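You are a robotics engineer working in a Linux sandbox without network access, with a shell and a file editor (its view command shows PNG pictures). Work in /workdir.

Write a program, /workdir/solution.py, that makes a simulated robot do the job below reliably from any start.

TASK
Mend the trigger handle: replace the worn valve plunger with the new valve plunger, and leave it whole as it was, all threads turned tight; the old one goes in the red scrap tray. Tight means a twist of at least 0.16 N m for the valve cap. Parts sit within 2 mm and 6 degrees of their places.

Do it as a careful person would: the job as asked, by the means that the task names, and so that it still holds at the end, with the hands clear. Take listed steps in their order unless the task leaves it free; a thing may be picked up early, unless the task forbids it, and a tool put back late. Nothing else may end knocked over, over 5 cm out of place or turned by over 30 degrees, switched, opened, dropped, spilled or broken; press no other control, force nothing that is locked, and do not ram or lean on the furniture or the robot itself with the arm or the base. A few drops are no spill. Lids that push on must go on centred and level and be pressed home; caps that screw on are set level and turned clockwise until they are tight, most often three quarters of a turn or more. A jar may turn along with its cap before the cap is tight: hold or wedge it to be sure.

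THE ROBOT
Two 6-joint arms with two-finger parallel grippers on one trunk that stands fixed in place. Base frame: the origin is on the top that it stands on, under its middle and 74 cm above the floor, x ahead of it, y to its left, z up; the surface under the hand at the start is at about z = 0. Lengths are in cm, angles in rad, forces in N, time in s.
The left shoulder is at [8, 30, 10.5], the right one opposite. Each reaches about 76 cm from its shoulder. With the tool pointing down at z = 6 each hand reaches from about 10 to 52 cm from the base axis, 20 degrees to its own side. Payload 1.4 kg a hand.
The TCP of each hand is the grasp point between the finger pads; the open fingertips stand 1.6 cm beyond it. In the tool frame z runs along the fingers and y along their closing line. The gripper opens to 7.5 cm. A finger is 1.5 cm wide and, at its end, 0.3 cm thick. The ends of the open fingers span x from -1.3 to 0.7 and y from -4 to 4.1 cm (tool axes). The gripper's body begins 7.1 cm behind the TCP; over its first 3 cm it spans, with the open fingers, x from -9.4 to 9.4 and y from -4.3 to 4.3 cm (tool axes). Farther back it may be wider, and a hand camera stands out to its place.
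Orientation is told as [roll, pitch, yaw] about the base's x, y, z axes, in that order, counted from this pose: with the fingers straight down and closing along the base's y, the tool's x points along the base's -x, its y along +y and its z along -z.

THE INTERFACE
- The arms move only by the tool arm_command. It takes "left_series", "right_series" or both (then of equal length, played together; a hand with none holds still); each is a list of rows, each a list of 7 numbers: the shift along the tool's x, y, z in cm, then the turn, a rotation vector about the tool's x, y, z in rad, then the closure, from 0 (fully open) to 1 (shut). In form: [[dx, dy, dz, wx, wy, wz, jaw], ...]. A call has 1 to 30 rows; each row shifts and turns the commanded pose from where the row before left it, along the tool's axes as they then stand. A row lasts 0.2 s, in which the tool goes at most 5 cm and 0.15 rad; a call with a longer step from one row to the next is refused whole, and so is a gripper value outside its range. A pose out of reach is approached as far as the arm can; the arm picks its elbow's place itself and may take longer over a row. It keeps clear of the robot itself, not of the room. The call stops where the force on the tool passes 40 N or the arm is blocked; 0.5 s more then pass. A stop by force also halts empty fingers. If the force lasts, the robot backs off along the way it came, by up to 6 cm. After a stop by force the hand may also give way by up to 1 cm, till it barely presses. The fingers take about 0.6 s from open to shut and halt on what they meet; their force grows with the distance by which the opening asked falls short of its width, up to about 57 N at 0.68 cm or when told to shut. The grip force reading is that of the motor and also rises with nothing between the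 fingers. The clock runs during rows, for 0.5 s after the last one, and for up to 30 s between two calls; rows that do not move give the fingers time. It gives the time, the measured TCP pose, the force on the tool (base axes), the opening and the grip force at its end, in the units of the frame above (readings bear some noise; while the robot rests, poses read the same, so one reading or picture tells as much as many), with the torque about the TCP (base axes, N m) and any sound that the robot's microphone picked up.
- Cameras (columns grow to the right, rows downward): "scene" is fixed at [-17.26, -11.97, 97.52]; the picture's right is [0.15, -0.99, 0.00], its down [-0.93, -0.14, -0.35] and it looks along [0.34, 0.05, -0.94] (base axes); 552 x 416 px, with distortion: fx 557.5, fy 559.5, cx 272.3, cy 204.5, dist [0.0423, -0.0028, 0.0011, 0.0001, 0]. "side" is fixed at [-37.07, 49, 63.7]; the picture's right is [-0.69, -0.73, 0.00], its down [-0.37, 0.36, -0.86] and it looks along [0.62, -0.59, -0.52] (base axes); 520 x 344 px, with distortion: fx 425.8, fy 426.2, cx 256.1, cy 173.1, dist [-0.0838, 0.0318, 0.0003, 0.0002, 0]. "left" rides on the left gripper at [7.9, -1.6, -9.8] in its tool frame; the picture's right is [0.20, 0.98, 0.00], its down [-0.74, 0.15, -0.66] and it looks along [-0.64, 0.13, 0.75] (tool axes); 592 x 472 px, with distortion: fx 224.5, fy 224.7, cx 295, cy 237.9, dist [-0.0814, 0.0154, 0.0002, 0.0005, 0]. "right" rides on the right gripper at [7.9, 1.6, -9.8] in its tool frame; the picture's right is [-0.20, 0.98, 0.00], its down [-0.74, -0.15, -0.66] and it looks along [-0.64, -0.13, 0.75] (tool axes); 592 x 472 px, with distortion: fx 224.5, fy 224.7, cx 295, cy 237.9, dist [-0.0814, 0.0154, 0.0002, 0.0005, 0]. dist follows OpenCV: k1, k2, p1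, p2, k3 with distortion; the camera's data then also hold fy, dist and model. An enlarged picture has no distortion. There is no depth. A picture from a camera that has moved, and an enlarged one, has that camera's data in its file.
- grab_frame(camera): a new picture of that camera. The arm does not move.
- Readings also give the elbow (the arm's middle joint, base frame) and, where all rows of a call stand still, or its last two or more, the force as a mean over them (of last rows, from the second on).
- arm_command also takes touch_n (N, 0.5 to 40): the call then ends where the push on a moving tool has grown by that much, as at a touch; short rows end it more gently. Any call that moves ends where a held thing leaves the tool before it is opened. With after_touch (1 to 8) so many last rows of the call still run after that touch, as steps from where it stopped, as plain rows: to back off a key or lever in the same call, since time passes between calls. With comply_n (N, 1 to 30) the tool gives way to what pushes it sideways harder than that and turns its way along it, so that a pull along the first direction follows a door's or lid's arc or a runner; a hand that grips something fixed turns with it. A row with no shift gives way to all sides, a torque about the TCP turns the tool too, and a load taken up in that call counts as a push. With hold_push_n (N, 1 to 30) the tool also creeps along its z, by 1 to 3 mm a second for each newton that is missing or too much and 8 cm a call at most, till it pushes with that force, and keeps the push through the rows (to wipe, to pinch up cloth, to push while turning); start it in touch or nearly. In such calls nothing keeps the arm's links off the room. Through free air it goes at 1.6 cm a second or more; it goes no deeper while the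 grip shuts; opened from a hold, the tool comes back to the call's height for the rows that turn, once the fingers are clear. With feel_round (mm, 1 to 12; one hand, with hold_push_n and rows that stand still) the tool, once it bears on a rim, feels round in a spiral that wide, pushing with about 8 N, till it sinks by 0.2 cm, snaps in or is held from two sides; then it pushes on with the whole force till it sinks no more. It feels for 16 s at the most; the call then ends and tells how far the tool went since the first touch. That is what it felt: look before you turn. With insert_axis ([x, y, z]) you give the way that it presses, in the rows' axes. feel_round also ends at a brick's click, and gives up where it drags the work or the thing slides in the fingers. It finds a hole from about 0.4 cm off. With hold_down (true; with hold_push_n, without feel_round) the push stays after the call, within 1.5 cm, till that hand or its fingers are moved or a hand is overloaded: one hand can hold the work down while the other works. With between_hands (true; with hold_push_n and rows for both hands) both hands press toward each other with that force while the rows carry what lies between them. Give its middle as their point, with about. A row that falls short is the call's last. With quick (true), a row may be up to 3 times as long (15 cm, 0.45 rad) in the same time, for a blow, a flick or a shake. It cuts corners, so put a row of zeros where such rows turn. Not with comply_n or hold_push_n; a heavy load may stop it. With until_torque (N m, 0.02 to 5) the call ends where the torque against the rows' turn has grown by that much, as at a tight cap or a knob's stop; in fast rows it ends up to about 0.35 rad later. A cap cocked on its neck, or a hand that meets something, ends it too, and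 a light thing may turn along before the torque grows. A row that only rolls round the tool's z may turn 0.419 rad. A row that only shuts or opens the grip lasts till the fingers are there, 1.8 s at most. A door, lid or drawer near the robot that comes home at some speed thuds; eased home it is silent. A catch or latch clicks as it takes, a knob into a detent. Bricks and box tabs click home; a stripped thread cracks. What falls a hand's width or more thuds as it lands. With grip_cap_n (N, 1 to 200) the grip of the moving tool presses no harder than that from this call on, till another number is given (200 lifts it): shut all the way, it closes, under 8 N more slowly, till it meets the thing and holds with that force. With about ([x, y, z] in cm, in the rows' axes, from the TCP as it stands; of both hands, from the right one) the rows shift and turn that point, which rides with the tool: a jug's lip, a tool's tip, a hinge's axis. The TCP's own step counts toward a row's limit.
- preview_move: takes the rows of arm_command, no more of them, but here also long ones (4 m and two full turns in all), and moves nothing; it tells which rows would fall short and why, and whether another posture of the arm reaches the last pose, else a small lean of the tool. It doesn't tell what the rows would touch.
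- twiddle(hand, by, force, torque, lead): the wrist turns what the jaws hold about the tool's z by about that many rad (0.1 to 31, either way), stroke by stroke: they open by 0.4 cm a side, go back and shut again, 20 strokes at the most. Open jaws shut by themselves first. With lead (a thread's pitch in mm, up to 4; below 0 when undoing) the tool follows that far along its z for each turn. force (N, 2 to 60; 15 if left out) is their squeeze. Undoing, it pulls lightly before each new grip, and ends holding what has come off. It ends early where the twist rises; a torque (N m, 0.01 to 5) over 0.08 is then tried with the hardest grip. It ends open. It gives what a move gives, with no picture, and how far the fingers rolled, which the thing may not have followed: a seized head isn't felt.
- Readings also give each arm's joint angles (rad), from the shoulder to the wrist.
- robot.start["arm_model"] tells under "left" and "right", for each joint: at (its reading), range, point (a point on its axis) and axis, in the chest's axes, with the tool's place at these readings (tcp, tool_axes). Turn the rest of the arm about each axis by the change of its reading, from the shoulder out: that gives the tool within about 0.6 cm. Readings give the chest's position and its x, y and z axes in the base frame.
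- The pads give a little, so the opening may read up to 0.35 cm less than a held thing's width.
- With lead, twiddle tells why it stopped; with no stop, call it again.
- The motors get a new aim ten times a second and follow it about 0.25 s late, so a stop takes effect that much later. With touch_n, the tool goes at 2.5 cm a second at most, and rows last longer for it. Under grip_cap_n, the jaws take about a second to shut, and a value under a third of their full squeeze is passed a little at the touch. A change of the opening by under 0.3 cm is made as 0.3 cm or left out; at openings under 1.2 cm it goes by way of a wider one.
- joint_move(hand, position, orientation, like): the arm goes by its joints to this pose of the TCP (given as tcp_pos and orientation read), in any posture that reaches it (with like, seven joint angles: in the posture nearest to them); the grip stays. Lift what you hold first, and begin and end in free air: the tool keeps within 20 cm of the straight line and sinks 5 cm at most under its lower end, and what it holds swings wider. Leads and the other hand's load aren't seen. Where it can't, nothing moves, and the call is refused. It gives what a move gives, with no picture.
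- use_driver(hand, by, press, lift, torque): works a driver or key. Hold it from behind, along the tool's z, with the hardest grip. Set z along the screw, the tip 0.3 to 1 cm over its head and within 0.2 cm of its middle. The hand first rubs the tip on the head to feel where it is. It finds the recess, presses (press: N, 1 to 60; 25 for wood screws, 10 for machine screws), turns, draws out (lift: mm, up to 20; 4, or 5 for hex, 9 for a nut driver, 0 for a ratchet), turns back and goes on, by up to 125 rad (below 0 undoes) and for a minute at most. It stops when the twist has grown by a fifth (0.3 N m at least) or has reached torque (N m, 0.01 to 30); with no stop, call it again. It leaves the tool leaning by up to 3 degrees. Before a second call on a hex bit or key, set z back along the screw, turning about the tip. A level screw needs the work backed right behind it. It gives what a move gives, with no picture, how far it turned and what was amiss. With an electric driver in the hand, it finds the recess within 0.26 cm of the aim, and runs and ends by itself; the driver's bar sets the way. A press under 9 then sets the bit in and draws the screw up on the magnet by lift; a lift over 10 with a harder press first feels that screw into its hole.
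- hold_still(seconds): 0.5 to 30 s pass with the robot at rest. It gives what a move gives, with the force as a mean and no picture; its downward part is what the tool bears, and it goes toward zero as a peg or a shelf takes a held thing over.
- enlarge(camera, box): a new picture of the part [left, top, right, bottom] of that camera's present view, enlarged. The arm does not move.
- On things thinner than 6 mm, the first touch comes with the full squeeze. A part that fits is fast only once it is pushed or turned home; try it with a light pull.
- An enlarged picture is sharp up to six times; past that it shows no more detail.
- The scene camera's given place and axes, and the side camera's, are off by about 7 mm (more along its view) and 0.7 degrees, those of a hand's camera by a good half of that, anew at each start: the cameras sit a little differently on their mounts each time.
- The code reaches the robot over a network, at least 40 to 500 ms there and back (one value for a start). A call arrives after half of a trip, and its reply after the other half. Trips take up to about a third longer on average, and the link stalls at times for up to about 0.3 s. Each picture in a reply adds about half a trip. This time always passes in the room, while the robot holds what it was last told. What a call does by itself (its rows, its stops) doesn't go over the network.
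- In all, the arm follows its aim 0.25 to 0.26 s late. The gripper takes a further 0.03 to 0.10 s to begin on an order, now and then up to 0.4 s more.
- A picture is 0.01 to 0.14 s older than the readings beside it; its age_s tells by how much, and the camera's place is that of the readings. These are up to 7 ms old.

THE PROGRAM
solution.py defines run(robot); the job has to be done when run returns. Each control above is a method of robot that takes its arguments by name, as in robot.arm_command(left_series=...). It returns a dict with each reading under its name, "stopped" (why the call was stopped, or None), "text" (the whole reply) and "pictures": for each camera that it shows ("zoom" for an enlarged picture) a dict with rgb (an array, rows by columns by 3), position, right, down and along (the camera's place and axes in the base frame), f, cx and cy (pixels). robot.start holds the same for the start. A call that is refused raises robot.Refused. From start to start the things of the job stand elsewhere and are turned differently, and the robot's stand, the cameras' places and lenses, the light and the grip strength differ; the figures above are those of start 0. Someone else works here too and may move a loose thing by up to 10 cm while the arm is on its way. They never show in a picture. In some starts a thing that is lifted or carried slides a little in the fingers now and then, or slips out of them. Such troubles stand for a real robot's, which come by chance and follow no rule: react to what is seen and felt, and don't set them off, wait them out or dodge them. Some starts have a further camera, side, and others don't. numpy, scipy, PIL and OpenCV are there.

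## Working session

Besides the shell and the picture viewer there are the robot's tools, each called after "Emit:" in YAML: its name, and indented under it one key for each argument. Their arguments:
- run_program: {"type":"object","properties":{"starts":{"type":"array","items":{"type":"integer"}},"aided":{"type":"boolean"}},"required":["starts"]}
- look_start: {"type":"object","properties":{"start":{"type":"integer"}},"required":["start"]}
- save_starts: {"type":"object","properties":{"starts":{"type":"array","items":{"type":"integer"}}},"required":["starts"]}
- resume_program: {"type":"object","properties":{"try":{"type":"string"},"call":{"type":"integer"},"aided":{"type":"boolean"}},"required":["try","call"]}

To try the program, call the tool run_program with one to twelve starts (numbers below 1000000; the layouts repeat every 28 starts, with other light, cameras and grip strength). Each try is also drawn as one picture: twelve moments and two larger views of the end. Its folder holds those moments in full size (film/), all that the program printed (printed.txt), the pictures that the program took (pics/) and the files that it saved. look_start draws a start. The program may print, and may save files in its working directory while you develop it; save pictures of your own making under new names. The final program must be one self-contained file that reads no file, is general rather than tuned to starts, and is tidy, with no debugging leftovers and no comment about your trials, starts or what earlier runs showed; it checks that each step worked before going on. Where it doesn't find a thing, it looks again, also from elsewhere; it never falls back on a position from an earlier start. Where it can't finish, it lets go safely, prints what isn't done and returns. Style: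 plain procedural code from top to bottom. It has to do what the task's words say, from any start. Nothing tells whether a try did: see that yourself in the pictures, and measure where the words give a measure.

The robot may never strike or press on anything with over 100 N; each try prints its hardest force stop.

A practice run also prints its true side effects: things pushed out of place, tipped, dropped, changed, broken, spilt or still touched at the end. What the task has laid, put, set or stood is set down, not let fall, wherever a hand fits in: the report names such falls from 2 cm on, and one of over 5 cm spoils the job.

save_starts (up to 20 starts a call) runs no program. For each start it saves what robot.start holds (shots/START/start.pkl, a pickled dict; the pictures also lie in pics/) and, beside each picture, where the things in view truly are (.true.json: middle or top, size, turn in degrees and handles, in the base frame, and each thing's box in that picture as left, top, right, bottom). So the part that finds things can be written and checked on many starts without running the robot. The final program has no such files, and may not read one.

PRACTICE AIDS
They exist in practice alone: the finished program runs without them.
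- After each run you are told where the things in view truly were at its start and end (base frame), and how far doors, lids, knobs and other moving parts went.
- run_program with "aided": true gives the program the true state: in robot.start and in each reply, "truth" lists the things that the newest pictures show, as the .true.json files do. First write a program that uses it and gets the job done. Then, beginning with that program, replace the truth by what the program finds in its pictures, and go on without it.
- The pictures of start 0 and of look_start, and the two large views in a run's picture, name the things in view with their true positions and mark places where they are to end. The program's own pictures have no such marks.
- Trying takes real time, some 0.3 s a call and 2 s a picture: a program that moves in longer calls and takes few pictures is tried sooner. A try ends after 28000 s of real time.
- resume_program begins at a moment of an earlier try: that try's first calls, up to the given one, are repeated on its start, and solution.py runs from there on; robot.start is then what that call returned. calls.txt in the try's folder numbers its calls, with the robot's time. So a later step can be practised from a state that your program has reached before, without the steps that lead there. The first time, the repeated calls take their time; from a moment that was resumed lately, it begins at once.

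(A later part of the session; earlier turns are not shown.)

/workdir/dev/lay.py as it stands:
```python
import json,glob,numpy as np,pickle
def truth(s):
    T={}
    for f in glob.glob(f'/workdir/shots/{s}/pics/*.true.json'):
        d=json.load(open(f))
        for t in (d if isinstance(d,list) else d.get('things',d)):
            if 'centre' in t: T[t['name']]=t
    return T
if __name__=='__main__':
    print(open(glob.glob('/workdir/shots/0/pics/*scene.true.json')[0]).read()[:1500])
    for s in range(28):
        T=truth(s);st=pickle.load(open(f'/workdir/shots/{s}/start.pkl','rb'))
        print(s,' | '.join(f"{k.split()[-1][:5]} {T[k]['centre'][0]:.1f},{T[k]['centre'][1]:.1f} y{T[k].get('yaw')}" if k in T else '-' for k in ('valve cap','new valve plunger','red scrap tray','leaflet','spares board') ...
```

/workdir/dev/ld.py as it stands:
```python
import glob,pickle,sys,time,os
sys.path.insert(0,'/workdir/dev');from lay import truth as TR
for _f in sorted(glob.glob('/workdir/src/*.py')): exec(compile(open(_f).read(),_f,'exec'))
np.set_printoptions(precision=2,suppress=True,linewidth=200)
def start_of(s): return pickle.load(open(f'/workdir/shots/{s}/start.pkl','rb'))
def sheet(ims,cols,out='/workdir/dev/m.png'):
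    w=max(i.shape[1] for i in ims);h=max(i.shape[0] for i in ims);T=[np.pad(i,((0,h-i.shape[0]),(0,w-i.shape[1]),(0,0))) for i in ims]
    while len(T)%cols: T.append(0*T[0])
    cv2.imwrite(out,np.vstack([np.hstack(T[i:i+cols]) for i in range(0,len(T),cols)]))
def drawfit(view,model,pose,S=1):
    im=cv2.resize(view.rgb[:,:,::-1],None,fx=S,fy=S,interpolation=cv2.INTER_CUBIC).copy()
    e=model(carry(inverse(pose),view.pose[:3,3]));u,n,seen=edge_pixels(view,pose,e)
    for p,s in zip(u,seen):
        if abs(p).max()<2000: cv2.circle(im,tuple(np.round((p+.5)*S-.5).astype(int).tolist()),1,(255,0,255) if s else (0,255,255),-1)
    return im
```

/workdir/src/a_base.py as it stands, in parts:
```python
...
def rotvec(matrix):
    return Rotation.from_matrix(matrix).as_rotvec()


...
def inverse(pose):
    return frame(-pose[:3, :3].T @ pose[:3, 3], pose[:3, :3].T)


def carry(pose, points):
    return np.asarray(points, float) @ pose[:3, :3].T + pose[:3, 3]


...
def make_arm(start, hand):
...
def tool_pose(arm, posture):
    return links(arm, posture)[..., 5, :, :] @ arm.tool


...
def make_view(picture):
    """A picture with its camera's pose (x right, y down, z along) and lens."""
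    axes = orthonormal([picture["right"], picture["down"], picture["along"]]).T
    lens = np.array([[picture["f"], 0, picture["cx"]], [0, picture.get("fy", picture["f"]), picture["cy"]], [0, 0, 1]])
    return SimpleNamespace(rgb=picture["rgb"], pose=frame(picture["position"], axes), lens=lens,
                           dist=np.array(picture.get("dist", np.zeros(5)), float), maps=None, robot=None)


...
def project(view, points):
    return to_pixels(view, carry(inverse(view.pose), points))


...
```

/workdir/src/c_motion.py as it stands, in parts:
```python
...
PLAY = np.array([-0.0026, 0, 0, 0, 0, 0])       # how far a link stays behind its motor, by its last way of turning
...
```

```bash
cd /workdir && python dev/lay.py && cat dev/ba2.py && ls runs
```

```text
{"time_s": 0.0, "things": [{"name": "new valve plunger", "centre": [22.5, -24.8, 2.3], "size": [1.5, 1.5, 4.5], "yaw": 138.0, "tilt": 0, "foot_top_z": [0.0, 4.5], "box": [367, 195, 378, 209]}, {"name": "valve cap", "centre": [14.5, -20.0, 7.6], "size": [3.0, 3.0, 3.2], "yaw": -90.0, "tilt": 0, "foot_top_z": [6.0, 9.2], "box": [336, 218, 356, 240]}, {"name": "red scrap tray", "top": [17.3, 8.9, 0.4], "size": [13.4, 9.4], "yaw": -115.0}, {"name": "leaflet", "centre": [40.9, -11.7, 13.3], "size": [42.0, 19.3, 26.5], "yaw": -81.0, "tilt": 0, "foot_top_z": [0.0, 26.5], "box": [194, -5, 436, 154]}, {"name": "spares board", "centre": [12.0, -43.5, 0.8], "size": [7.2, 6.0, 1.5], "yaw": -90.0, "tilt": 0, "foot_top_z": [0.0, 1.5], "box": [449, 253, 494, 293]}, {"name": "red scrap tray", "centre": [17.3, 8.9, 1.5], "size": [14.0, 10.0, 3.0], "yaw": -115.0, "tilt": 0, "foot_top_z": [0.0, 3.0], "box": [144, 162, 235, 245]}]}
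0 cap 14.5,-20.0 y-90.0 | plung 22.5,-24.8 y138.0 | tray 17.3,8.9 y-115.0 | leafl 40.9,-11.7 y-81.0 | board 12.0,-43.5 y-90.0 [40. 29. 12.] [ 31. -29.  13.]
1 cap 14.5,-20.0 y-90.0 | plung 12.5,-49.5 y132.0 | tray 22.0,1.4 y-54.0 | leafl 47.9,-20.7 y-90.0 | board 12.0,-44.7 y-68.0 [40. 29. 12.] [ 39. -22.  13.]
2 cap 14.5,20.0 y-90.0 | plung 15.2,3.3 y-116.0 | tray 16.5,47.9 y-104.0 | leafl 36.4,27.1 y-85.0 | board 12.0,-3.5 y-90.0 [24. 46. 11.] [ 40. -29.  12.]
3 cap 14.5,20.0 y-90.0 | plung 21.2,13.1 y76.0 | tray 13.1,49.6 y-93.0 | leafl 39.3,29.5 y-97.0 | board 12.0,-3.5 y-90.0 [29. 37. 13.] [ 40. -29.  12.]
4 cap 14.5,-20.0 y-90.0 | plung 22.1,-27.9 y24.0 | tray 16.4,9.9 y-121.0 | leafl 41.2,-26.1 y-75.0 | board 12.0,-43.5 y-90.0 [40. 29. 12.] [ 31. -30.  13.]
5 cap 14.5,20.0 y-90.0 | plung 6.5,3.6 y17.0 | tray 9.2,50.2 y-125.0 | leafl 39.4,33.0 y-75.0 | board 12.0,-3.5 y-90.0 [30. 24. 13.] [ 40. -29.  12.]
6 cap 14.5,10.0 y-90.0 | plung 15.1,-6.6 y76.0 | tray 19.7,36.3 y-85.0 | leafl 39.0,4.3 y-83.0 | board 12.0,-13.5 y-90.0 [40. 30. 11.] [ 40. -29.  12.]
7 cap 39.2,-24.4 y135.0 | plung 16.8,0.3 y95.0 | tray 58.3,-47.6 y108.0 | leafl 25.2,-53.6 y140.0 | board 24.4,-6.0 y135.0 [40. 29. 10.] [ 40. -29.  13.]
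8 cap 14.5,20.0 y-90.0 | plung 25.8,12.8 y-11.0 | tray 12.7,47.8 y-60.0 | leafl 41.6,22.4 y-92.0 | board 12.0,-3.5 y-90.0 [31. 29. 14.] [ 40. -29.  12.]
9 cap 14.5,-20.0 y-90.0 | plung 6.0,-12.6 y30.0 | tray 22.6,8.2 y-120.0 | leafl 35.3,-28.4 y-71.0 | board 12.0,-43.5 y-90.0 [40. 29. 12.] [ 24. -46.  12.]
10 cap 14.5,-20.0 y-90.0 | plung 9.9,-55.8 y176.0 | tray 20.5,12.1 y-97.0 | leafl 47.8,-26.3 y-89.0 | board 12.0,-43.5 y-90.0 [40. 29. 12.] [ 31. -29.  12.]
11 cap 14.5,20.0 y-90.0 | plung 21.5,17.9 y180.0 | tray 10.8,52.5 y-92.0 | leafl 40.4,21.4 y-81.0 | board 12.0,-3.5 y-90.0 [30. 24. 13.] [ 40. -29.  12.]
12 cap 39.2,-24.4 y135.0 | plung 8.0,-12.4 y45.0 | tray 67.5,-37.4 y108.0 | leafl 30.1,-47.6 y122.0 | board 24.4,-6.0 y135.0 [40. 29. 11.] [ 31. -29.  18.]
13 cap 39.2,-24.4 y135.0 | plung 45.1,-22.8 y-139.0 | tray 60.5,-31.2 y98.0 | leafl 24.3,-55.1 y140.0 | board 24.4,-6.0 y135.0 [40. 29. 11.] [ 40. -29.  12.]
14 cap 14.5,20.0 y-90.0 | plung 19.2,15.5 y128.0 | tray 10.6,48.9 y-61.0 | leafl 46.1,21.7 y-73.0 | board 12.0,-3.5 y-90.0 [31. 29. 13.] [ 40. -29.  12.]
15 cap 14.5,20.0 y-90.0 | plung 19.4,-4.0 y-94.0 | tray 6.4,49.6 y-97.0 | leafl 42.3,24.3 y-93.0 | board 12.0,-3.5 y-90.0 [31. 29. 13.] [ 40. -29.  12.]
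16 cap 39.2,-24.4 y135.0 | plung 11.8,-18.4 y-46.0 | tray 60.5,-32.8 y129.0 | leafl 30.6,-49.6 y128.0 | board 24.4,-6.0 y135.0 [40. 29. 11.] [ 40. -29.  12.]
17 cap 14.5,20.0 y-90.0 | plung 11.7,3.7 y92.0 | tray 17.4,53.0 y-112.0 | leafl 46.7,23.6 y-71.0 | board 12.0,-3.5 y-90.0 [31. 29. 13.] [ 40. -29.  12.]
18 cap 39.2,24.4 y45.0 | plung 52.1,31.3 y-6.0 | tray 38.4,4.0 y59.0 | leafl 27.3,52.6 y30.0 | board 57.6,39.2 y45.0 [40. 29. 11.] [ 40. -29.  12.]
19 cap 14.5,-20.0 y-90.0 | plung 20.9,-18.3 y101.0 | tray 12.1,11.7 y-96.0 | leafl 40.5,-27.3 y-71.0 | board 12.0,-43.5 y-90.0 [40. 29. 13.] [ 31. -30.  14.]
20 cap 14.5,20.0 y-90.0 | plung 22.2,-1.0 y24.0 | tray 16.7,48.6 y-62.0 | leafl 40.2,21.2 y-103.0 | board 12.0,-3.5 y-90.0 [31. 29. 13.] [ 40. -29.  12.]
21 cap 14.5,-20.0 y-90.0 | plung 22.9,-57.6 y10.0 | tray 14.6,6.8 y-92.0 | leafl 45.6,-26.6 y-94.0 | board 12.0,-43.5 y-90.0 [40. 29. 12.] [ 31. -29.  12.]
22 cap 14.5,20.0 y-90.0 | plung 22.1,18.3 y93.0 | tray 10.9,48.0 y-99.0 | leafl 40.4,25.1 y-90.0 | board 12.0,-3.5 y-90.0 [31. 29. 14.] [ 40. -29.  12.]
23 cap 14.5,20.0 y-90.0 | plung 21.0,1.4 y-43.0 | tray 7.1,52.2 y-128.0 | leafl 46.0,8.2 y-82.0 | board 12.0,-3.5 y-90.0 [31. 29. 12.] [ 40. -29.  12.]
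24 cap 14.5,-20.0 y-90.0 | plung 21.6,-38.9 y171.0 | tray 12.6,12.6 y-124.0 | leafl 37.3,-30.6 y-82.0 | board 12.0,-43.5 y-90.0 [40. 29. 12.] [ 24. -46.  12.]
25 cap 14.5,20.0 y-90.0 | plung 20.9,22.3 y41.0 | tray 12.7,49.5 y-115.0 | leafl 41.3,24.0 y-103.0 | board 12.0,-3.5 y-90.0 [31. 29. 14.] [ 40. -29.  12.]
26 cap 14.5,20.0 y-90.0 | plung 10.3,-15.0 y-49.0 | tray 21.9,51.1 y-111.0 | leafl 36.4,8.6 y-92.0 | board 12.0,-3.5 y-90.0 [29. 37. 11.] [ 40. -29.  12.]
27 cap 14.5,20.0 y-90.0 | plung 22.1,19.6 y115.0 | tray 10.7,51.4 y-83.0 | leafl 46.4,17.5 y-84.0 | board 12.0,-3.5 y-90.0 [31. 29. 13.] [ 40. -29.  12.]
exec(open('/workdir/dev/fx.py').read())
D,g=pickle.load(open('dev/D2.pkl','rb'))
def Tcam(M,h,q,mount,e):
    p,R=fk(M,q);p0,R0_=pose(e['r'],h);pic=e['pic']
    cl=R0_.T@(pic['position']-p0);Rl=camR(pic)@R0_
    return Rl@rv(mount[:3]).T@R.T,p+R@(cl+mount[3:])
Ms={};X={}
for run,s,h,C,yaw in RUNS: Ms[run]=model(pickle.load(open(f'shots/{s}/start.pkl','rb')),h)
for d in D:
    M=Ms[d['run']];e=d['e'];d['q'],_=ik(M,*pose(e['r'],d['h']),joints(e['r'],d['h']));d['dq']=ik(M,*e['cmd'],d['q'])[0]-d['q']
    _,_,P,A=fk(M,d['q'],True);com=[(P[1]+P[2])/2,(P[2]+P[3])/2,P[4],P[5]*.6+.4*fk(M,d['q'])[0]];ms=[1.5,1.,.6,.9];first=[1,2,3,5]
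    d['tau']=np.array([sum(m*np.cross(c-P[j],[0,0,-.0981])@A[j] for c,m,f in zip(com,ms,first) if j<=f) for j in range(6)])
NP=12
def pred(d,x):
    i=[r[0] for r in RUNS].index(d['run']);xr=x[NP*i:NP*i+NP];xs=x[NP*len(RUNS):]
    q=d['q']+xr[:6]+xs[:6]*d['dq']+xs[6:12]*d['tau']
    R,c=Tcam(Ms[d['run']],d['h'],q,xr[6:12],d['e']);return R@d['Rf'],(c-d['tf'])@d['Rf']
def kin(x):
    o=[]
    for d in D:
        R,c=pred(d,x);o.append(np.r_[lg(d['R'].T@R)*57.3/.3,((d['R'].T@R@(np.array([0,0,6])-c)+d['c']-[0,0,6]))/.08])
    return np.array(o)
def prior(x): return x/np.r_[np.tile([.1]*6+[.01]*3+[.3]*3,len(RUNS)),[1]*6,[.01]*6]
x=np.zeros(NP*len(RUNS)+12);keys=[k for k in G if k not in('kz',)]
for it in range(9):
    x=least_squares(lambda x:np.r_[kin(x).ravel(),prior(x)],x,loss='soft_l1',max_nfev=10,x_scale='jac').x
    Hs=np.eye(len(keys))*1.;bs=np.zeros(len(keys));tot=0;inl=0
    for d in D:
        pic=d['e']['pic'];o=fit(pic,g,d['R'],d['c'],(1.5,1.5),d['mask'])
        if 1:
            o2=fit(pic,g,*pred(d,x),(4,2,1.5,1.5),d['mask'])
            if o2[2]['inl']>o[2]['inl']: o=o2
        d['R'],d['c'],I=o;d['info']=I;ok=I['ok']
        def res(g,R,c): return ((proj(pic,edges(g,d['c'])[ok,:3],R,c)-I['m'][ok])*I['n'][ok]).sum(1)
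        r0=res(g,d['R'],d['c'])
        Jg=np.array([(res({**g,k:g[k]+.01},d['R'],d['c'])-r0)/.01 for k in keys]).T
        Jp=np.array([(res(g,*step(d['R'],d['c'],np.eye(6)[i]*1e-4,np.array([0,0,5.])))-r0)/1e-4 for i in range(6)]).T
        w=1/np.sqrt(1+(r0/.4)**2);Jg*=w[:,None];Jp*=w[:,None];r=r0*w
        Q=np.eye(len(r))-Jp@np.linalg.pinv(Jp);Hs+=Jg.T@Q@Jg;bs-=Jg.T@Q@r;tot+=ok.sum();inl+=(np.abs(r0)<.5).sum()
    a=np.array([(k=='cb')-(k=='ca') for k in keys],float);Hs+=1e6*np.outer(a,a);bs+=1e6*a*0;dx=np.linalg.solve(Hs,bs)
    for k,v in zip(keys,dx): g[k]+=v
    sc=19.65/(g['cb']-g['ca'])
    for k in keys: g[k]=9.15+(g[k]-9.15)*sc if k in('pz','cz','sz','oz','psz') else g[k]*sc
    for d in D: d['c']=(d['c']-[0,0,9.15])*sc+[0,0,9.15]
    print(it,inl,tot,round(sc,4),np.median(np.abs(kin(x)),0)*[.3,.3,.3,.08,.08,.08],flush=True)
print({k:round(float(v),3) for k,v in g.items()})
print(np.degrees(x[:-12].reshape(-1,NP)[:,:9]),x[:-12].reshape(-1,NP)[:,9:],x[-12:-6],x[-6:]*1000,sep='\n')
pickle.dump((D,g,x),open('dev/D3.pkl','wb'))
for d,r in list(zip(D,kin(x)))[::3]: print(d['run'][4:],str(d['e']['tag']).ljust(24),d['info']['inl'],np.round(r[:3]*.3,1),np.round(r[3:]*.08,2))
003_start6
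004_start0
005_start0
005_start13
005_start22
006_start13
007_start13
008_start13
009_start13
010_start13
011_start13
012_start0
012_start12
012_start18
012_start22
012_start26
012_start5
```

View /workdir/start0/pics/000_scene.png

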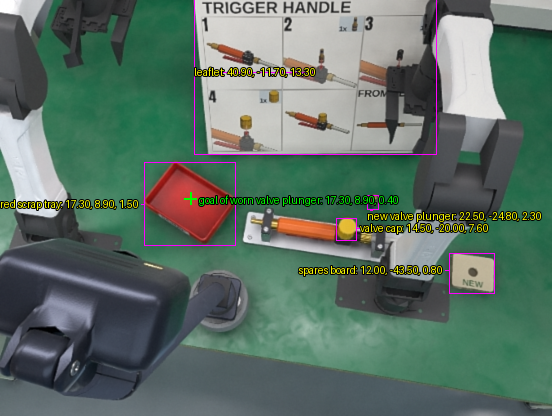

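View /workdir/start0/pics/000_side.png

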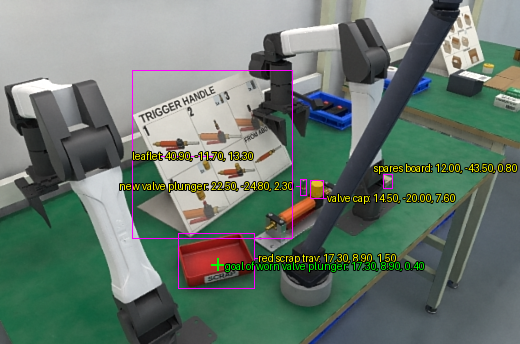

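```bash
cd /workdir && cat >> dev/ld.py <<'E'
def log_of(run):
    L=pickle.load(open(f'/workdir/runs/{run}/log.pkl','rb'))
    for e in L:
        e['view']=SimpleNamespace(rgb=cv2.imdecode(e['jpg'],1),pose=e['pose'].copy(),lens=e['lens'],dist=e['dist'],maps=None,robot=None)
    return L
E
cat > dev/t12.py <<'E'
exec(open('/workdir/dev/ld.py').read())
L=log_of('012_start0')
ims=[e['view'].rgb[:,:,::-1] for e in L]
print([(e['tag'],e['box'],e['view'].rgb.shape) for e in L])
sheet([cv2.resize(i,(444,354)) for i in ims[:12]+ims[-8:]],4)
E
python dev/t12.py
```

```text
[('cal', None, (472, 592, 3)), ('cal', [263, 133, 363, 213], (476, 592, 3)), ('cal', None, (472, 592, 3)), ('cal', [273, 70, 374, 150], (476, 592, 3)), ('cal', None, (472, 592, 3)), ('cal', [298, 185, 399, 265], (476, 592, 3)), ('cal', None, (472, 592, 3)), ('cal', [251, 139, 352, 219], (476, 592, 3)), ('cal', None, (472, 592, 3)), ('cal', [248, 145, 348, 225], (476, 592, 3)), ('cal', None, (472, 592, 3)), ('cal', [203, 80, 304, 160], (476, 592, 3)), ('cal', None, (472, 592, 3)), ('cal', [214, 199, 314, 279], (476, 592, 3)), ('cal', None, (472, 592, 3)), ('cal', [247, 138, 348, 218], (476, 592, 3)), ('cal', None, (472, 592, 3)), ('cal', [249, 138, 349, 219], (476, 592, 3)), ('stand', None, (472, 592, 3)), ('stand', [247, 129, 348, 209], (476, 592, 3)), ('stand', None, (472, 592, 3)), ('stand', [246, 115, 347, 196], (476, 592, 3)), ('stand', None, (472, 592, 3)), ('stand', [246, 138, 347, 218], (476, 592, 3)), ('stand', None, (472, 592, 3)), ('stand', [247, 124, 347, 204], (476, 592, 3)), ('stand', None, (472, 592, 3)), ('stand', [247, 135, 348, 215], (476, 592, 3))]
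```

View /workdir/dev/m.png

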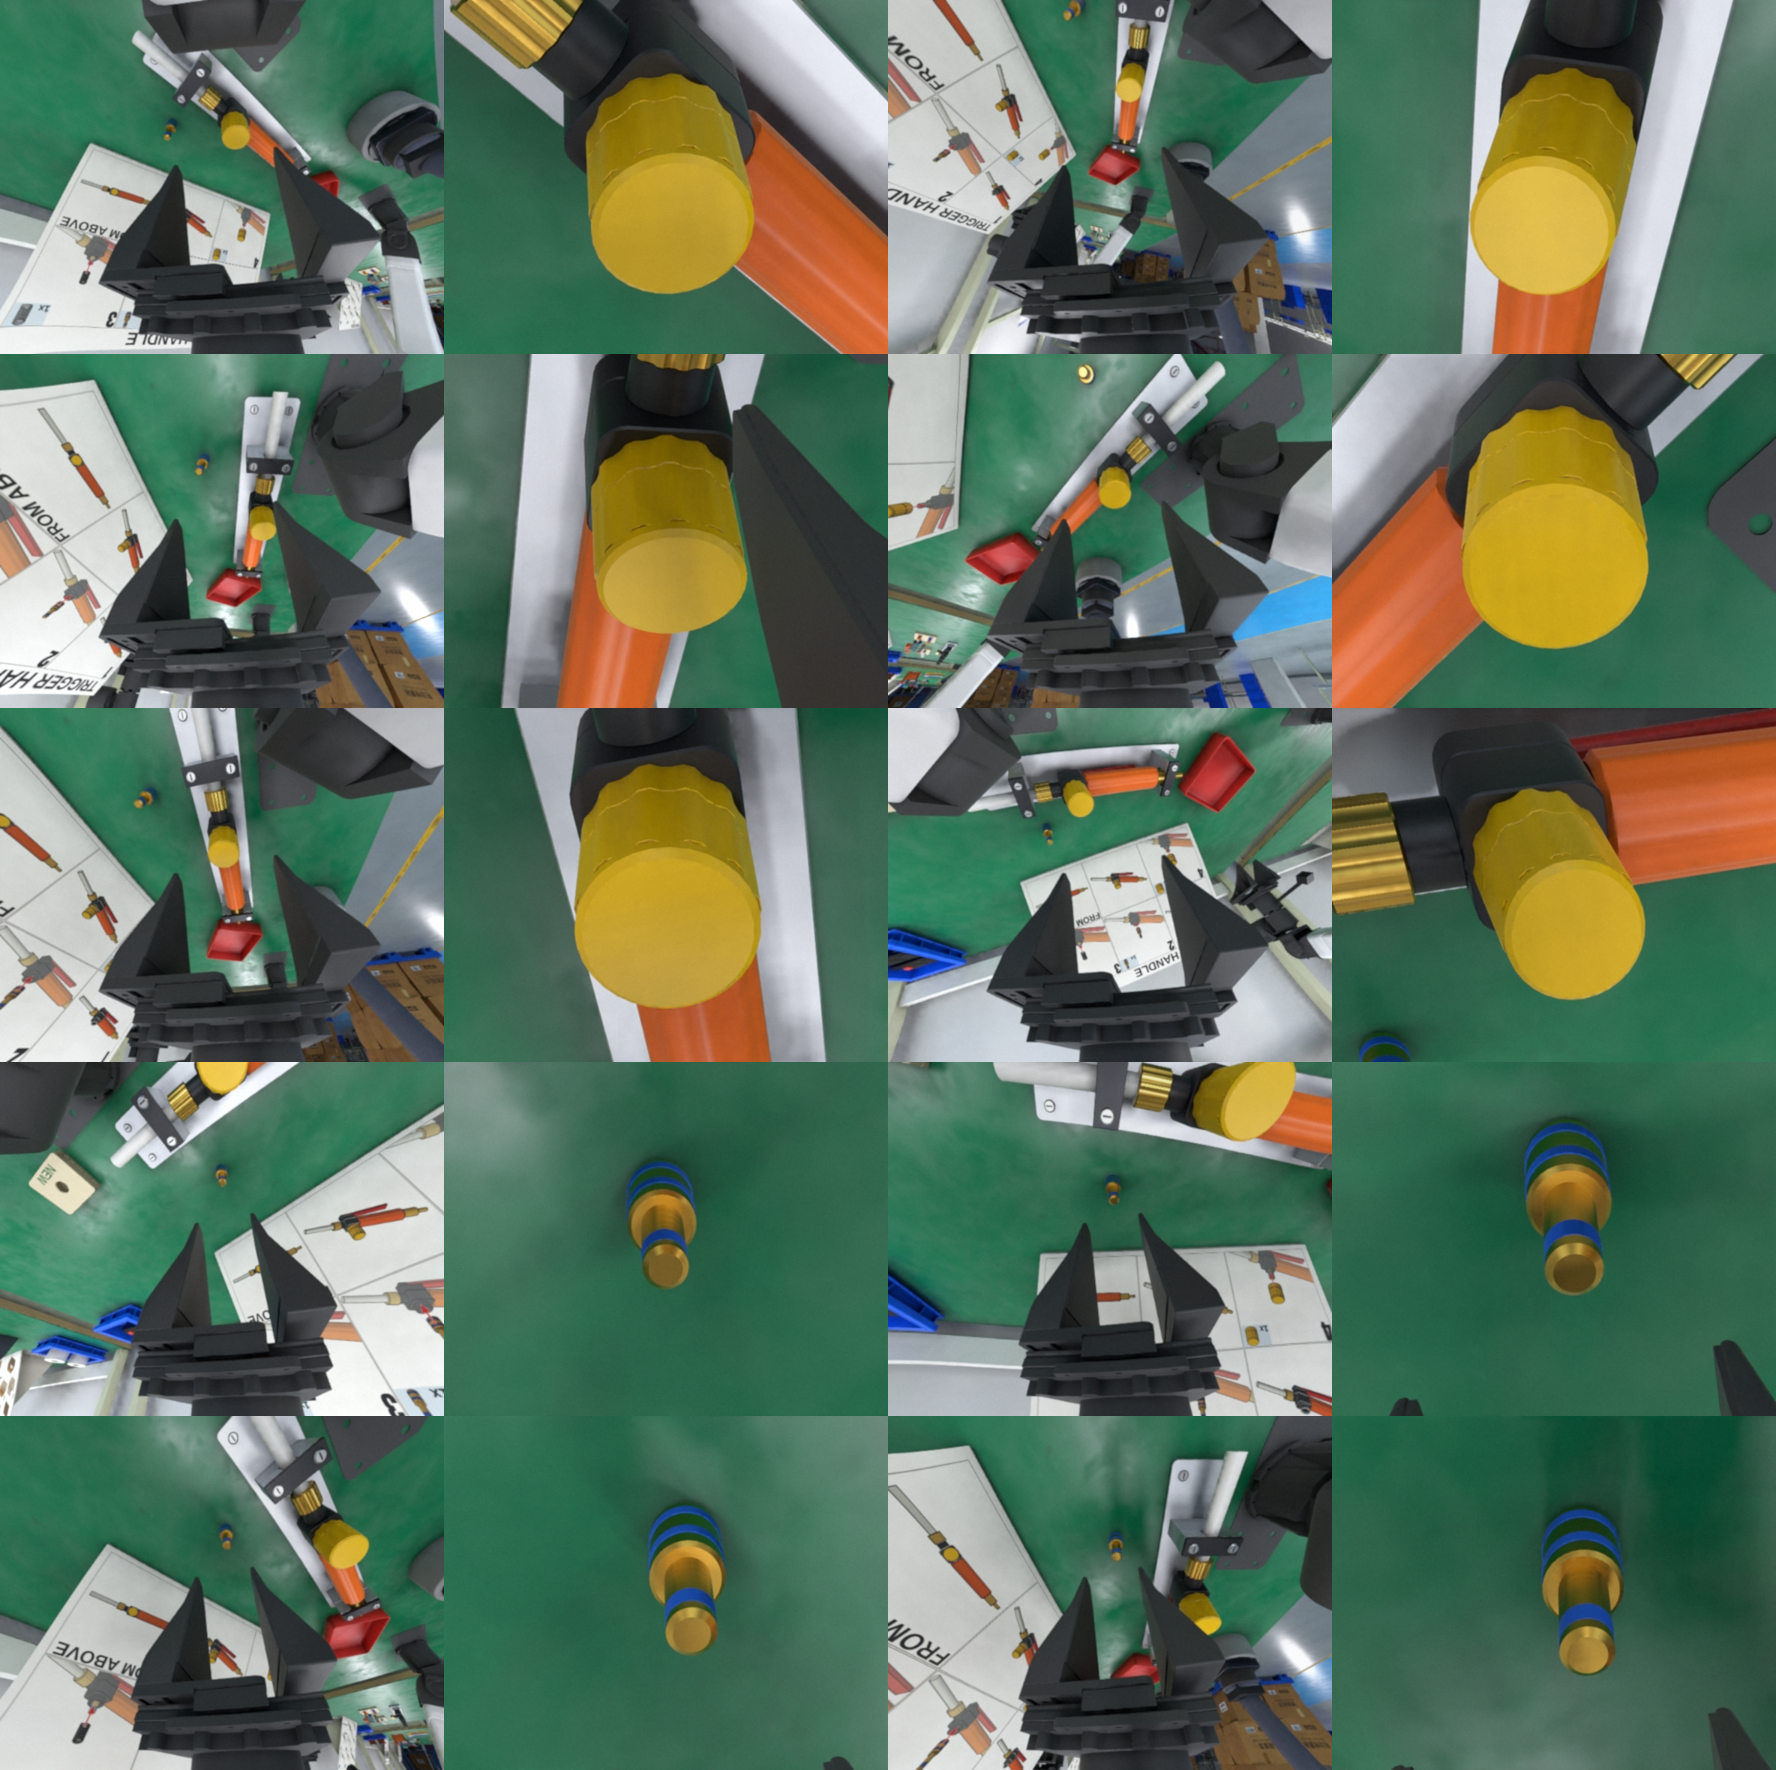

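```bash
cd /workdir && cat > dev/t13.py <<'E'
exec(open('/workdir/dev/ld.py').read())
ims=[]
for s,h in((0,'right'),(0,'left'),(7,'left'),(20,'right')):
    st=start_of(s);v=make_view(st['pictures'][h]);a=make_arm(st,h)
    im=(255*(v.rgb[:,:,::-1]/255.)**.55).astype(np.uint8)
    S=2.2;im=cv2.resize(im,None,fx=S,fy=S,interpolation=cv2.INTER_CUBIC)
    for y in(-3.75,0,3.75):
        for z in(1.6,0,-2,-4):
            p=project(v,carry(a.tcp,[0,y,z]));cv2.circle(im,tuple(np.round((p+.5)*S-.5).astype(int).tolist()),2,(255,0,255),-1)
    ims.append(im[int(170*S):int(450*S),int(90*S):int(510*S)]);print(a.camera[:3,3],v.lens[0],v.rgb.shape)
sheet(ims,2)
for s in range(0,40,3):
    st=start_of(s);print(s,[(make_arm(st,h).camera[:3,3].round(2).tolist(),np.degrees(rotvec(make_arm(st,h).camera[:3,:3])).round(1).tolist(),st['pictures'][h]['f'],st['pictures'][h]['rgb'].shape[:2]) for h in('right',)],list(st['pictures']))
E
python dev/t13.py
```

```text
[ 7.89  1.65 -9.74] [224.5   0.  295. ] (472, 592, 3)
[ 7.87 -1.6  -9.78] [224.5   0.  295. ] (472, 592, 3)
[ 7.86 -1.6  -9.84] [224.5   0.  295. ] (472, 592, 3)
[ 7.82  1.61 -9.83] [224.5   0.  295. ] (472, 592, 3)
0 [([7.89, 1.65, -9.74], [-29.5, -36.3, 96.8], 224.5, (472, 592))] ['scene', 'right', 'left', 'side']
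3 [([7.9, 1.59, -9.81], [-29.4, -36.2, 96.7], 224.5, (472, 592))] ['scene', 'right', 'left', 'side']
6 [([7.82, 1.68, -9.81], [-29.5, -36.2, 96.8], 224.5, (472, 592))] ['scene', 'right', 'left', 'side']
9 [([7.88, 1.68, -9.81], [-29.4, -36.2, 96.8], 224.5, (472, 592))] ['scene', 'right', 'left', 'side']
12 [([7.85, 1.57, -9.79], [-29.6, -36.2, 96.9], 224.5, (472, 592))] ['scene', 'right', 'left', 'side']
15 [([7.88, 1.59, -9.78], [-29.4, -36.3, 96.8], 224.5, (472, 592))] ['scene', 'right', 'left', 'side']
18 [([7.89, 1.66, -9.79], [-29.6, -36.2, 96.9], 224.5, (472, 592))] ['scene', 'right', 'left', 'side']
21 [([7.93, 1.66, -9.78], [-29.5, -36.4, 96.8], 224.5, (472, 592))] ['scene', 'right', 'left', 'side']
24 [([7.91, 1.64, -9.8], [-29.5, -36.1, 96.7], 224.5, (472, 592))] ['scene', 'right', 'left', 'side']
27 [([7.81, 1.62, -9.85], [-29.5, -36.2, 96.9], 224.5, (472, 592))] ['scene', 'right', 'left', 'side']
30 [([7.8, 1.63, -9.8], [-29.4, -36.3, 96.8], 224.5, (472, 592))] ['scene', 'right', 'left', 'side']
33 [([7.89, 1.58, -9.81], [-29.4, -36.3, 96.8], 224.5, (472, 592))] ['scene', 'right', 'left', 'side']
36 [([7.82, 1.59, -9.81], [-29.7, -36.3, 96.8], 224.5, (472, 592))] ['scene', 'right', 'left', 'side']
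39 [([7.89, 1.68, -9.83], [-29.4, -36.2, 96.9], 224.5, (472, 592))] ['scene', 'right', 'left', 'side']
```

View /workdir/dev/m.png

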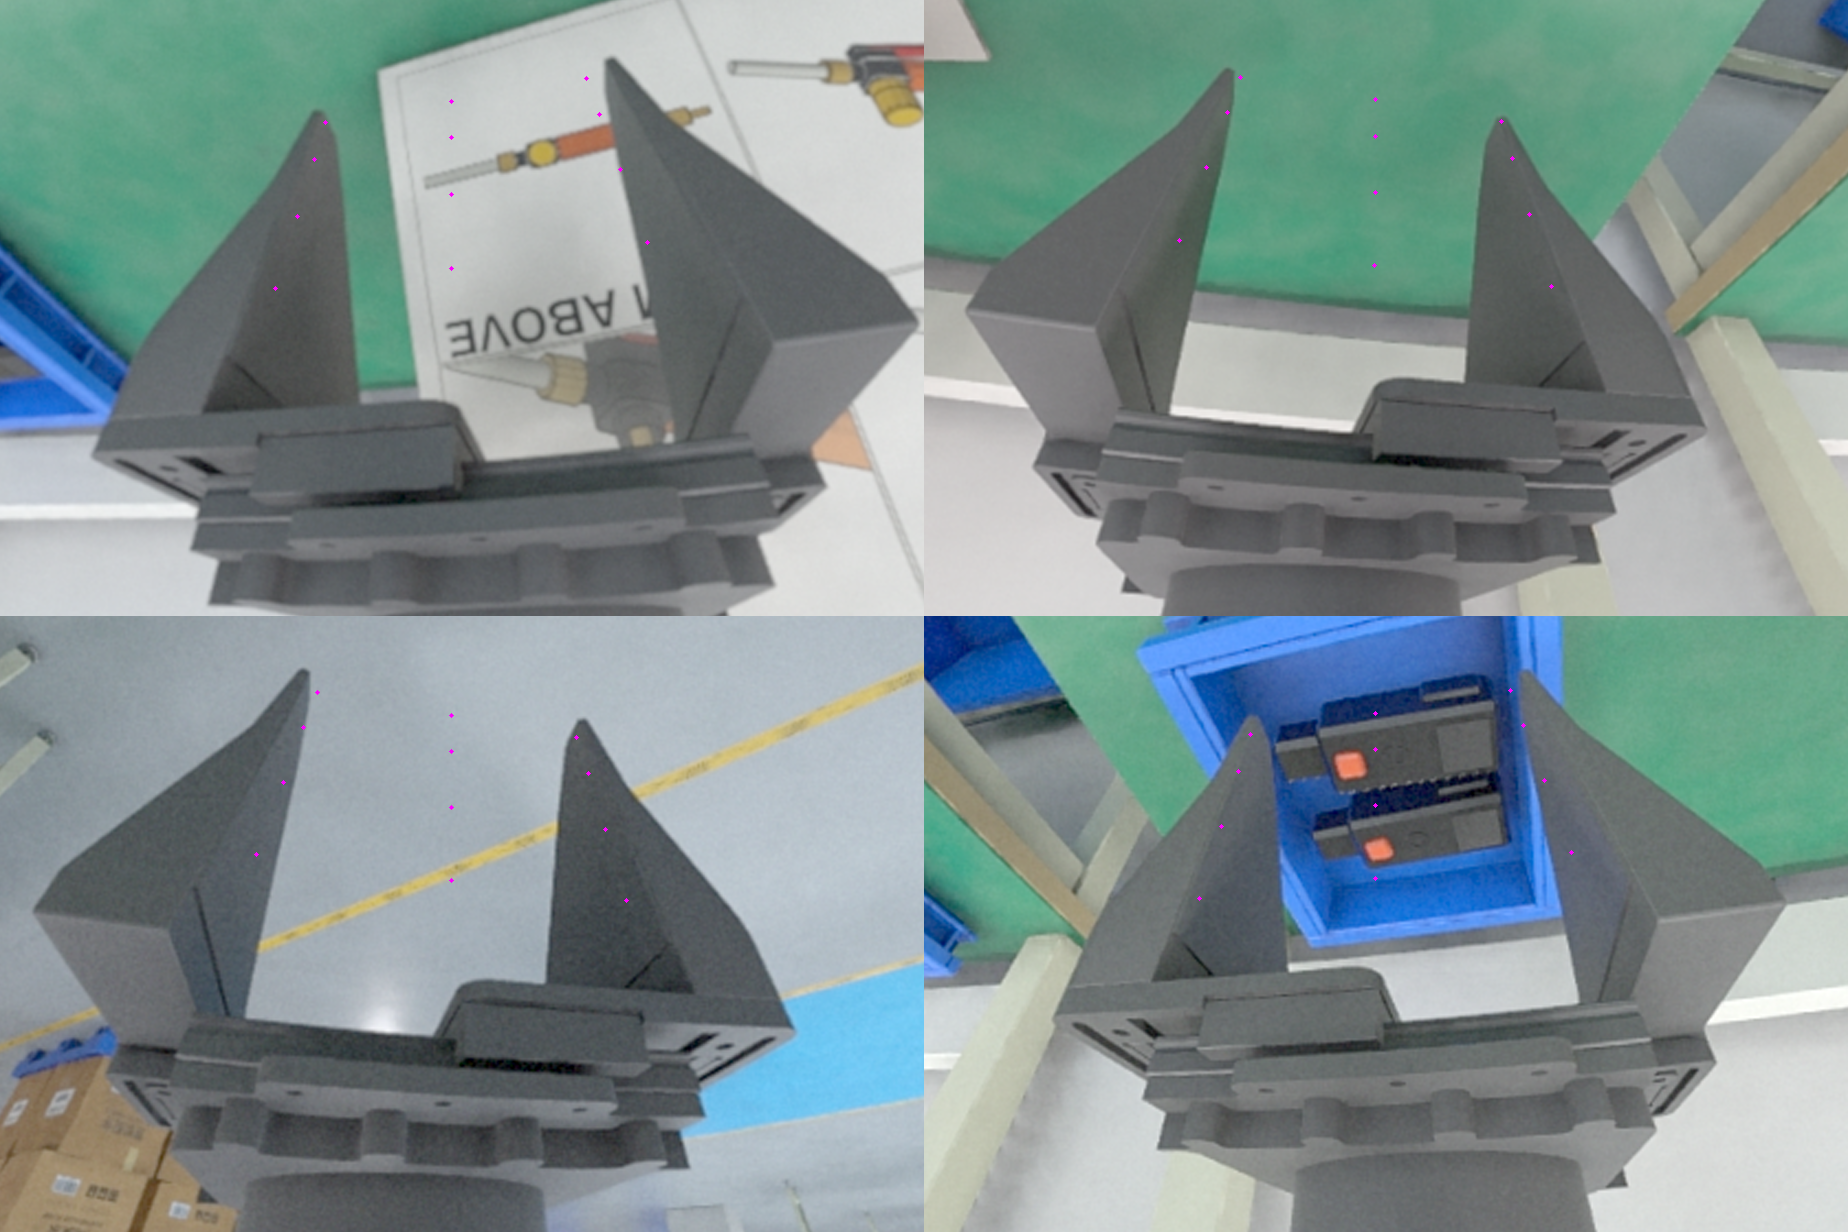

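```bash
cd /workdir && cat > dev/t14.py <<'E'
exec(open('/workdir/dev/ld.py').read())
np.set_printoptions(precision=3)
for run,s in(('012_start0',0),('012_start22',22)):
    L=log_of(run);a=make_arm(start_of(s),L[0]['cam']);print(a.camera[:3,3],np.degrees(rotvec(a.camera[:3,:3])))
    for e in L[:18]:
        if e['box'] is None:
            tool=tool_pose(a,e['angles']+e['offsets']+PLAY*e['heading'])
            c=inverse(tool@e['mount'])@e['pose'];print('  ',c[:3,3],np.degrees(rotvec(c[:3,:3])))
st=start_of(0);print({k:v for k,v in st['pictures']['right'].items() if k!='rgb'});print(st['right_tcp_pos'],st['right_orientation'],st['right_joint angles'])
E
python dev/t14.py; cat runs/012_start0/pics/*right*.json | head -30; ls runs/012_start0/pics | head
```

```text
[ 7.894  1.653 -9.739] [-29.537 -36.319  96.786]
   [ 7.88   1.657 -9.791] [-29.491 -36.274  96.73 ]
   [ 7.838  1.625 -9.791] [-29.545 -36.181  96.666]
   [ 7.847  1.609 -9.798] [-29.487 -36.121  96.77 ]
   [ 7.782  1.583 -9.843] [-29.491 -36.068  96.697]
   [ 7.837  1.656 -9.793] [-29.53  -36.187  96.933]
   [ 7.87   1.713 -9.817] [-29.428 -36.244  96.823]
   [ 7.862  1.66  -9.771] [-29.435 -36.33   96.851]
   [ 7.911  1.651 -9.79 ] [-29.398 -36.264  96.758]
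   [ 7.846  1.678 -9.783] [-29.568 -36.177  96.695]
[ 7.868 -1.589 -9.831] [-34.308 -27.921  74.547]
   [ 7.867 -1.612 -9.822] [-34.296 -27.939  74.656]
   [ 7.817 -1.642 -9.869] [-34.298 -27.796  74.437]
   [ 7.842 -1.663 -9.809] [-34.526 -27.727  74.299]
   [ 7.835 -1.591 -9.846] [-34.291 -27.78   74.525]
   [ 7.887 -1.489 -9.814] [-34.277 -28.09   74.931]
   [ 7.898 -1.57  -9.866] [-34.374 -27.915  74.752]
   [ 7.919 -1.603 -9.832] [-34.291 -28.168  74.65 ]
   [ 7.863 -1.649 -9.823] [-34.343 -28.061  74.74 ]
   [ 7.902 -1.679 -9.831] [-34.377 -27.84   74.329]
{'position': array([ 22.89, -27.87,  22.39]), 'right': array([0.206, 0.979, 0.011]), 'down': array([ 0.74 , -0.163,  0.653]), 'along': array([ 0.64 , -0.127, -0.757]), 'f': 224.5, 'cx': 295.0, 'cy': 237.9, 'fy': 224.7, 'dist': array([-0.081,  0.015,  0.   ,  0.001,  0.   ]), 'model': 'radial', 'age_s': 0.091}
[30.74, -29.43, 12.6] [0.012, 0.004, -0.003] [0.012, 0.075, 0.0, 1.745, 1.323, 1.559, 0.016]
{"position": [22.89, -27.87, 22.39], "right": [0.2057, 0.9786, 0.0105], "down": [0.7399, -0.1626, 0.6528], "along": [0.6405, -0.1265, -0.7575], "f": 224.5, "cx": 295.0, "cy": 237.9, "fy": 224.7, "dist": [-0.0814, 0.0154, 0.0002, 0.0005, 0], "model": "radial", "age_s": 0.091}{"position": [6.8, -26.42, 24.49], "right": [-0.6288, 0.7769, 0.0322], "down": [0.5177, 0.3875, 0.7628], "along": [0.5802, 0.4963, -0.6458], "f": 224.5, "cx": 295.0, "cy": 237.9, "fy": 224.7, "dist": [-0.0814, 0.0154, 0.0002, 0.0005, 0], "model": "radial", "age_s": 0.103}{"position": [10.77, -30.59, 26.6], "right": [-0.9718, 0.056, -0.2288], "down": [-0.1857, 0.4158, 0.8903], "along": [0.145, 0.9077, -0.3937], "f": 224.5, "cx": 295.0, "cy": 237.9, "fy": 224.7, "dist": [-0.0814, 0.0154, 0.0002, 0.0005, 0], "model": "radial", "age_s": 0.101}{"position":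 [16.07, -33.07, 23.84], "right": [-0.9865, 0.0648, -0.1502], "down": [-0.0658, 0.6837, 0.7268], "along": [0.1498, 0.7269, -0.6702], "f": 224.5, "cx": 295.0, "cy": 237.9, "fy": 224.7, "dist": [-0.0814, 0.0154, 0.0002, 0.0005, 0], "model": "radial", "age_s": 0.074}{"position": [18.23, -25.21, 23.34], "right": [-0.7683, -0.636, -0.0728], "down": [-0.4929, 0.5153, 0.7012], "along": [-0.4084, 0.5746, -0.7093], "f": 224.5, "cx": 295.0, "cy": 237.9, "fy": 224.7, "dist": [-0.0814, 0.0154, 0.0002, 0.0005, 0], "model": "radial", "age_s": 0.089}{"position": [11.3, -27.31, 22.61], "right": [-0.971, 0.2385, -0.0165], "down": [0.1528, 0.6722, 0.7245], "along": [0.1839, 0.701, -0.6891], "f": 224.5, "cx": 295.0, "cy": 237.9, "fy": 224.7, "dist": [-0.0814, 0.0154, 0.0002, 0.0005, 0], "model": "radial", "age_s": 0.085}{"position": [3.24, -22.06, 28.02], "right": [0.005, 0.9214, 0.3885], "down": [0.5178, -0.3348, 0.7873], "along": [0.8555, 0.1972, -0.4788], "f": 224.5, "cx": 295.0, "cy": 237.9, "fy": 224.7, "dist": [-0.0814, 0.0154, 0.0002, 0.0005, 0], "model": "radial", "age_s": 0.077}{"position": [-1.43, -17.94, 24.87], "right": [-0.0042, 0.982, 0.189], "down": [0.7357, -0.125, 0.6657], "along": [0.6773, 0.1418, -0.7219], "f": 224.5, "cx": 295.0, "cy": 237.9, "fy": 224.7, "dist": [-0.0814, 0.0154, 0.0002, 0.0005, 0], "model": "radial", "age_s": 0.099}{"position": [8.03, -13.88, 24.1], "right": [0.7024, 0.7066, 0.086], "down": [0.4926, -0.5698, 0.6577], "along": [0.5138, -0.4197, -0.7483], "f": 224.5, "cx": 295.0, "cy": 237.9, "fy": 224.7, "dist": [-0.0814, 0.0154, 0.0002, 0.0005, 0], "model": "radial", "age_s": 0.102}{"position": [5.76, -20.15, 23.15], "right": [-0.1196, 0.9909, 0.0621], "down": [0.7086, 0.0415, 0.7045], "along": [0.6955, 0.1282, -0.707], "f": 224.5, "cx": 295.0, "cy":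 237.9, "fy": 224.7, "dist": [-0.0814, 0.0154, 0.0002, 0.0005, 0], "model": "radial", "age_s": 0.101}{"position": [20.19, -17.18, 20.32], "right": [0.9652, 0.2466, 0.0879], "down": [0.1285, -0.7387, 0.6618], "along": [0.2281, -0.6274, -0.7445], "f": 224.5, "cx": 295.0, "cy": 237.9, "fy": 224.7, "dist": [-0.0814, 0.0154, 0.0002, 0.0005, 0], "model": "radial", "age_s": 0.081}{"position": [15.45, -20.2, 22.8], "right": [0.5727, 0.817, 0.0671], "down": [0.5589, -0.449, 0.6971], "along": [0.5997, -0.3617, -0.7138], "f": 224.5, "cx": 295.0, "cy": 237.9, "fy": 224.7, "dist": [-0.0814, 0.0154, 0.0002, 0.0005, 0], "model": "radial", "age_s": 0.09}{"position": [14.16, -25.14, 17.91], "right": [-0.0816, 0.9963, 0.0295], "down": [0.6954, 0.0356, 0.7178], "along": [0.7141, 0.079, -0.6957], "f": 224.5, "cx": 295.0, "cy": 237.9, "fy": 224.7, "dist": [-0.0814, 0.0154, 0.0002, 0.0005, 0], "model": "radial", "age_s": 0.088}{"position": [16.18, -30.15, 20.43], "right": [-0.7073, 0.7065, -0.0234], "down": [0.4765, 0.501, 0.7225], "along": [0.5222, 0.4999, -0.691], "f": 224.5, "cx": 295.0, "cy": 237.9, "fy": 224.7, "dist": [-0.0814, 0.0154, 0.0002, 0.0005, 0], "model": "radial", "age_s": 0.087}{"position": [21.12, -32.41, 18.86], "right": [-0.9941, 0.0859, -0.0665], "down": [0.0146, 0.7124, 0.7017], "along": [0.1077, 0.6965, -0.7094], "f": 224.5, "cx": 295.0, "cy": 237.9, "fy": 224.7, "dist": [-0.0814, 0.0154, 0.0002, 0.0005, 0], "model": "radial", "age_s": 0.093}000_left.json
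000_left.png
000_right.json
000_right.png
000_scene.json
000_scene.png
000_side.json
000_side.png
003_right.json
003_right.png
```

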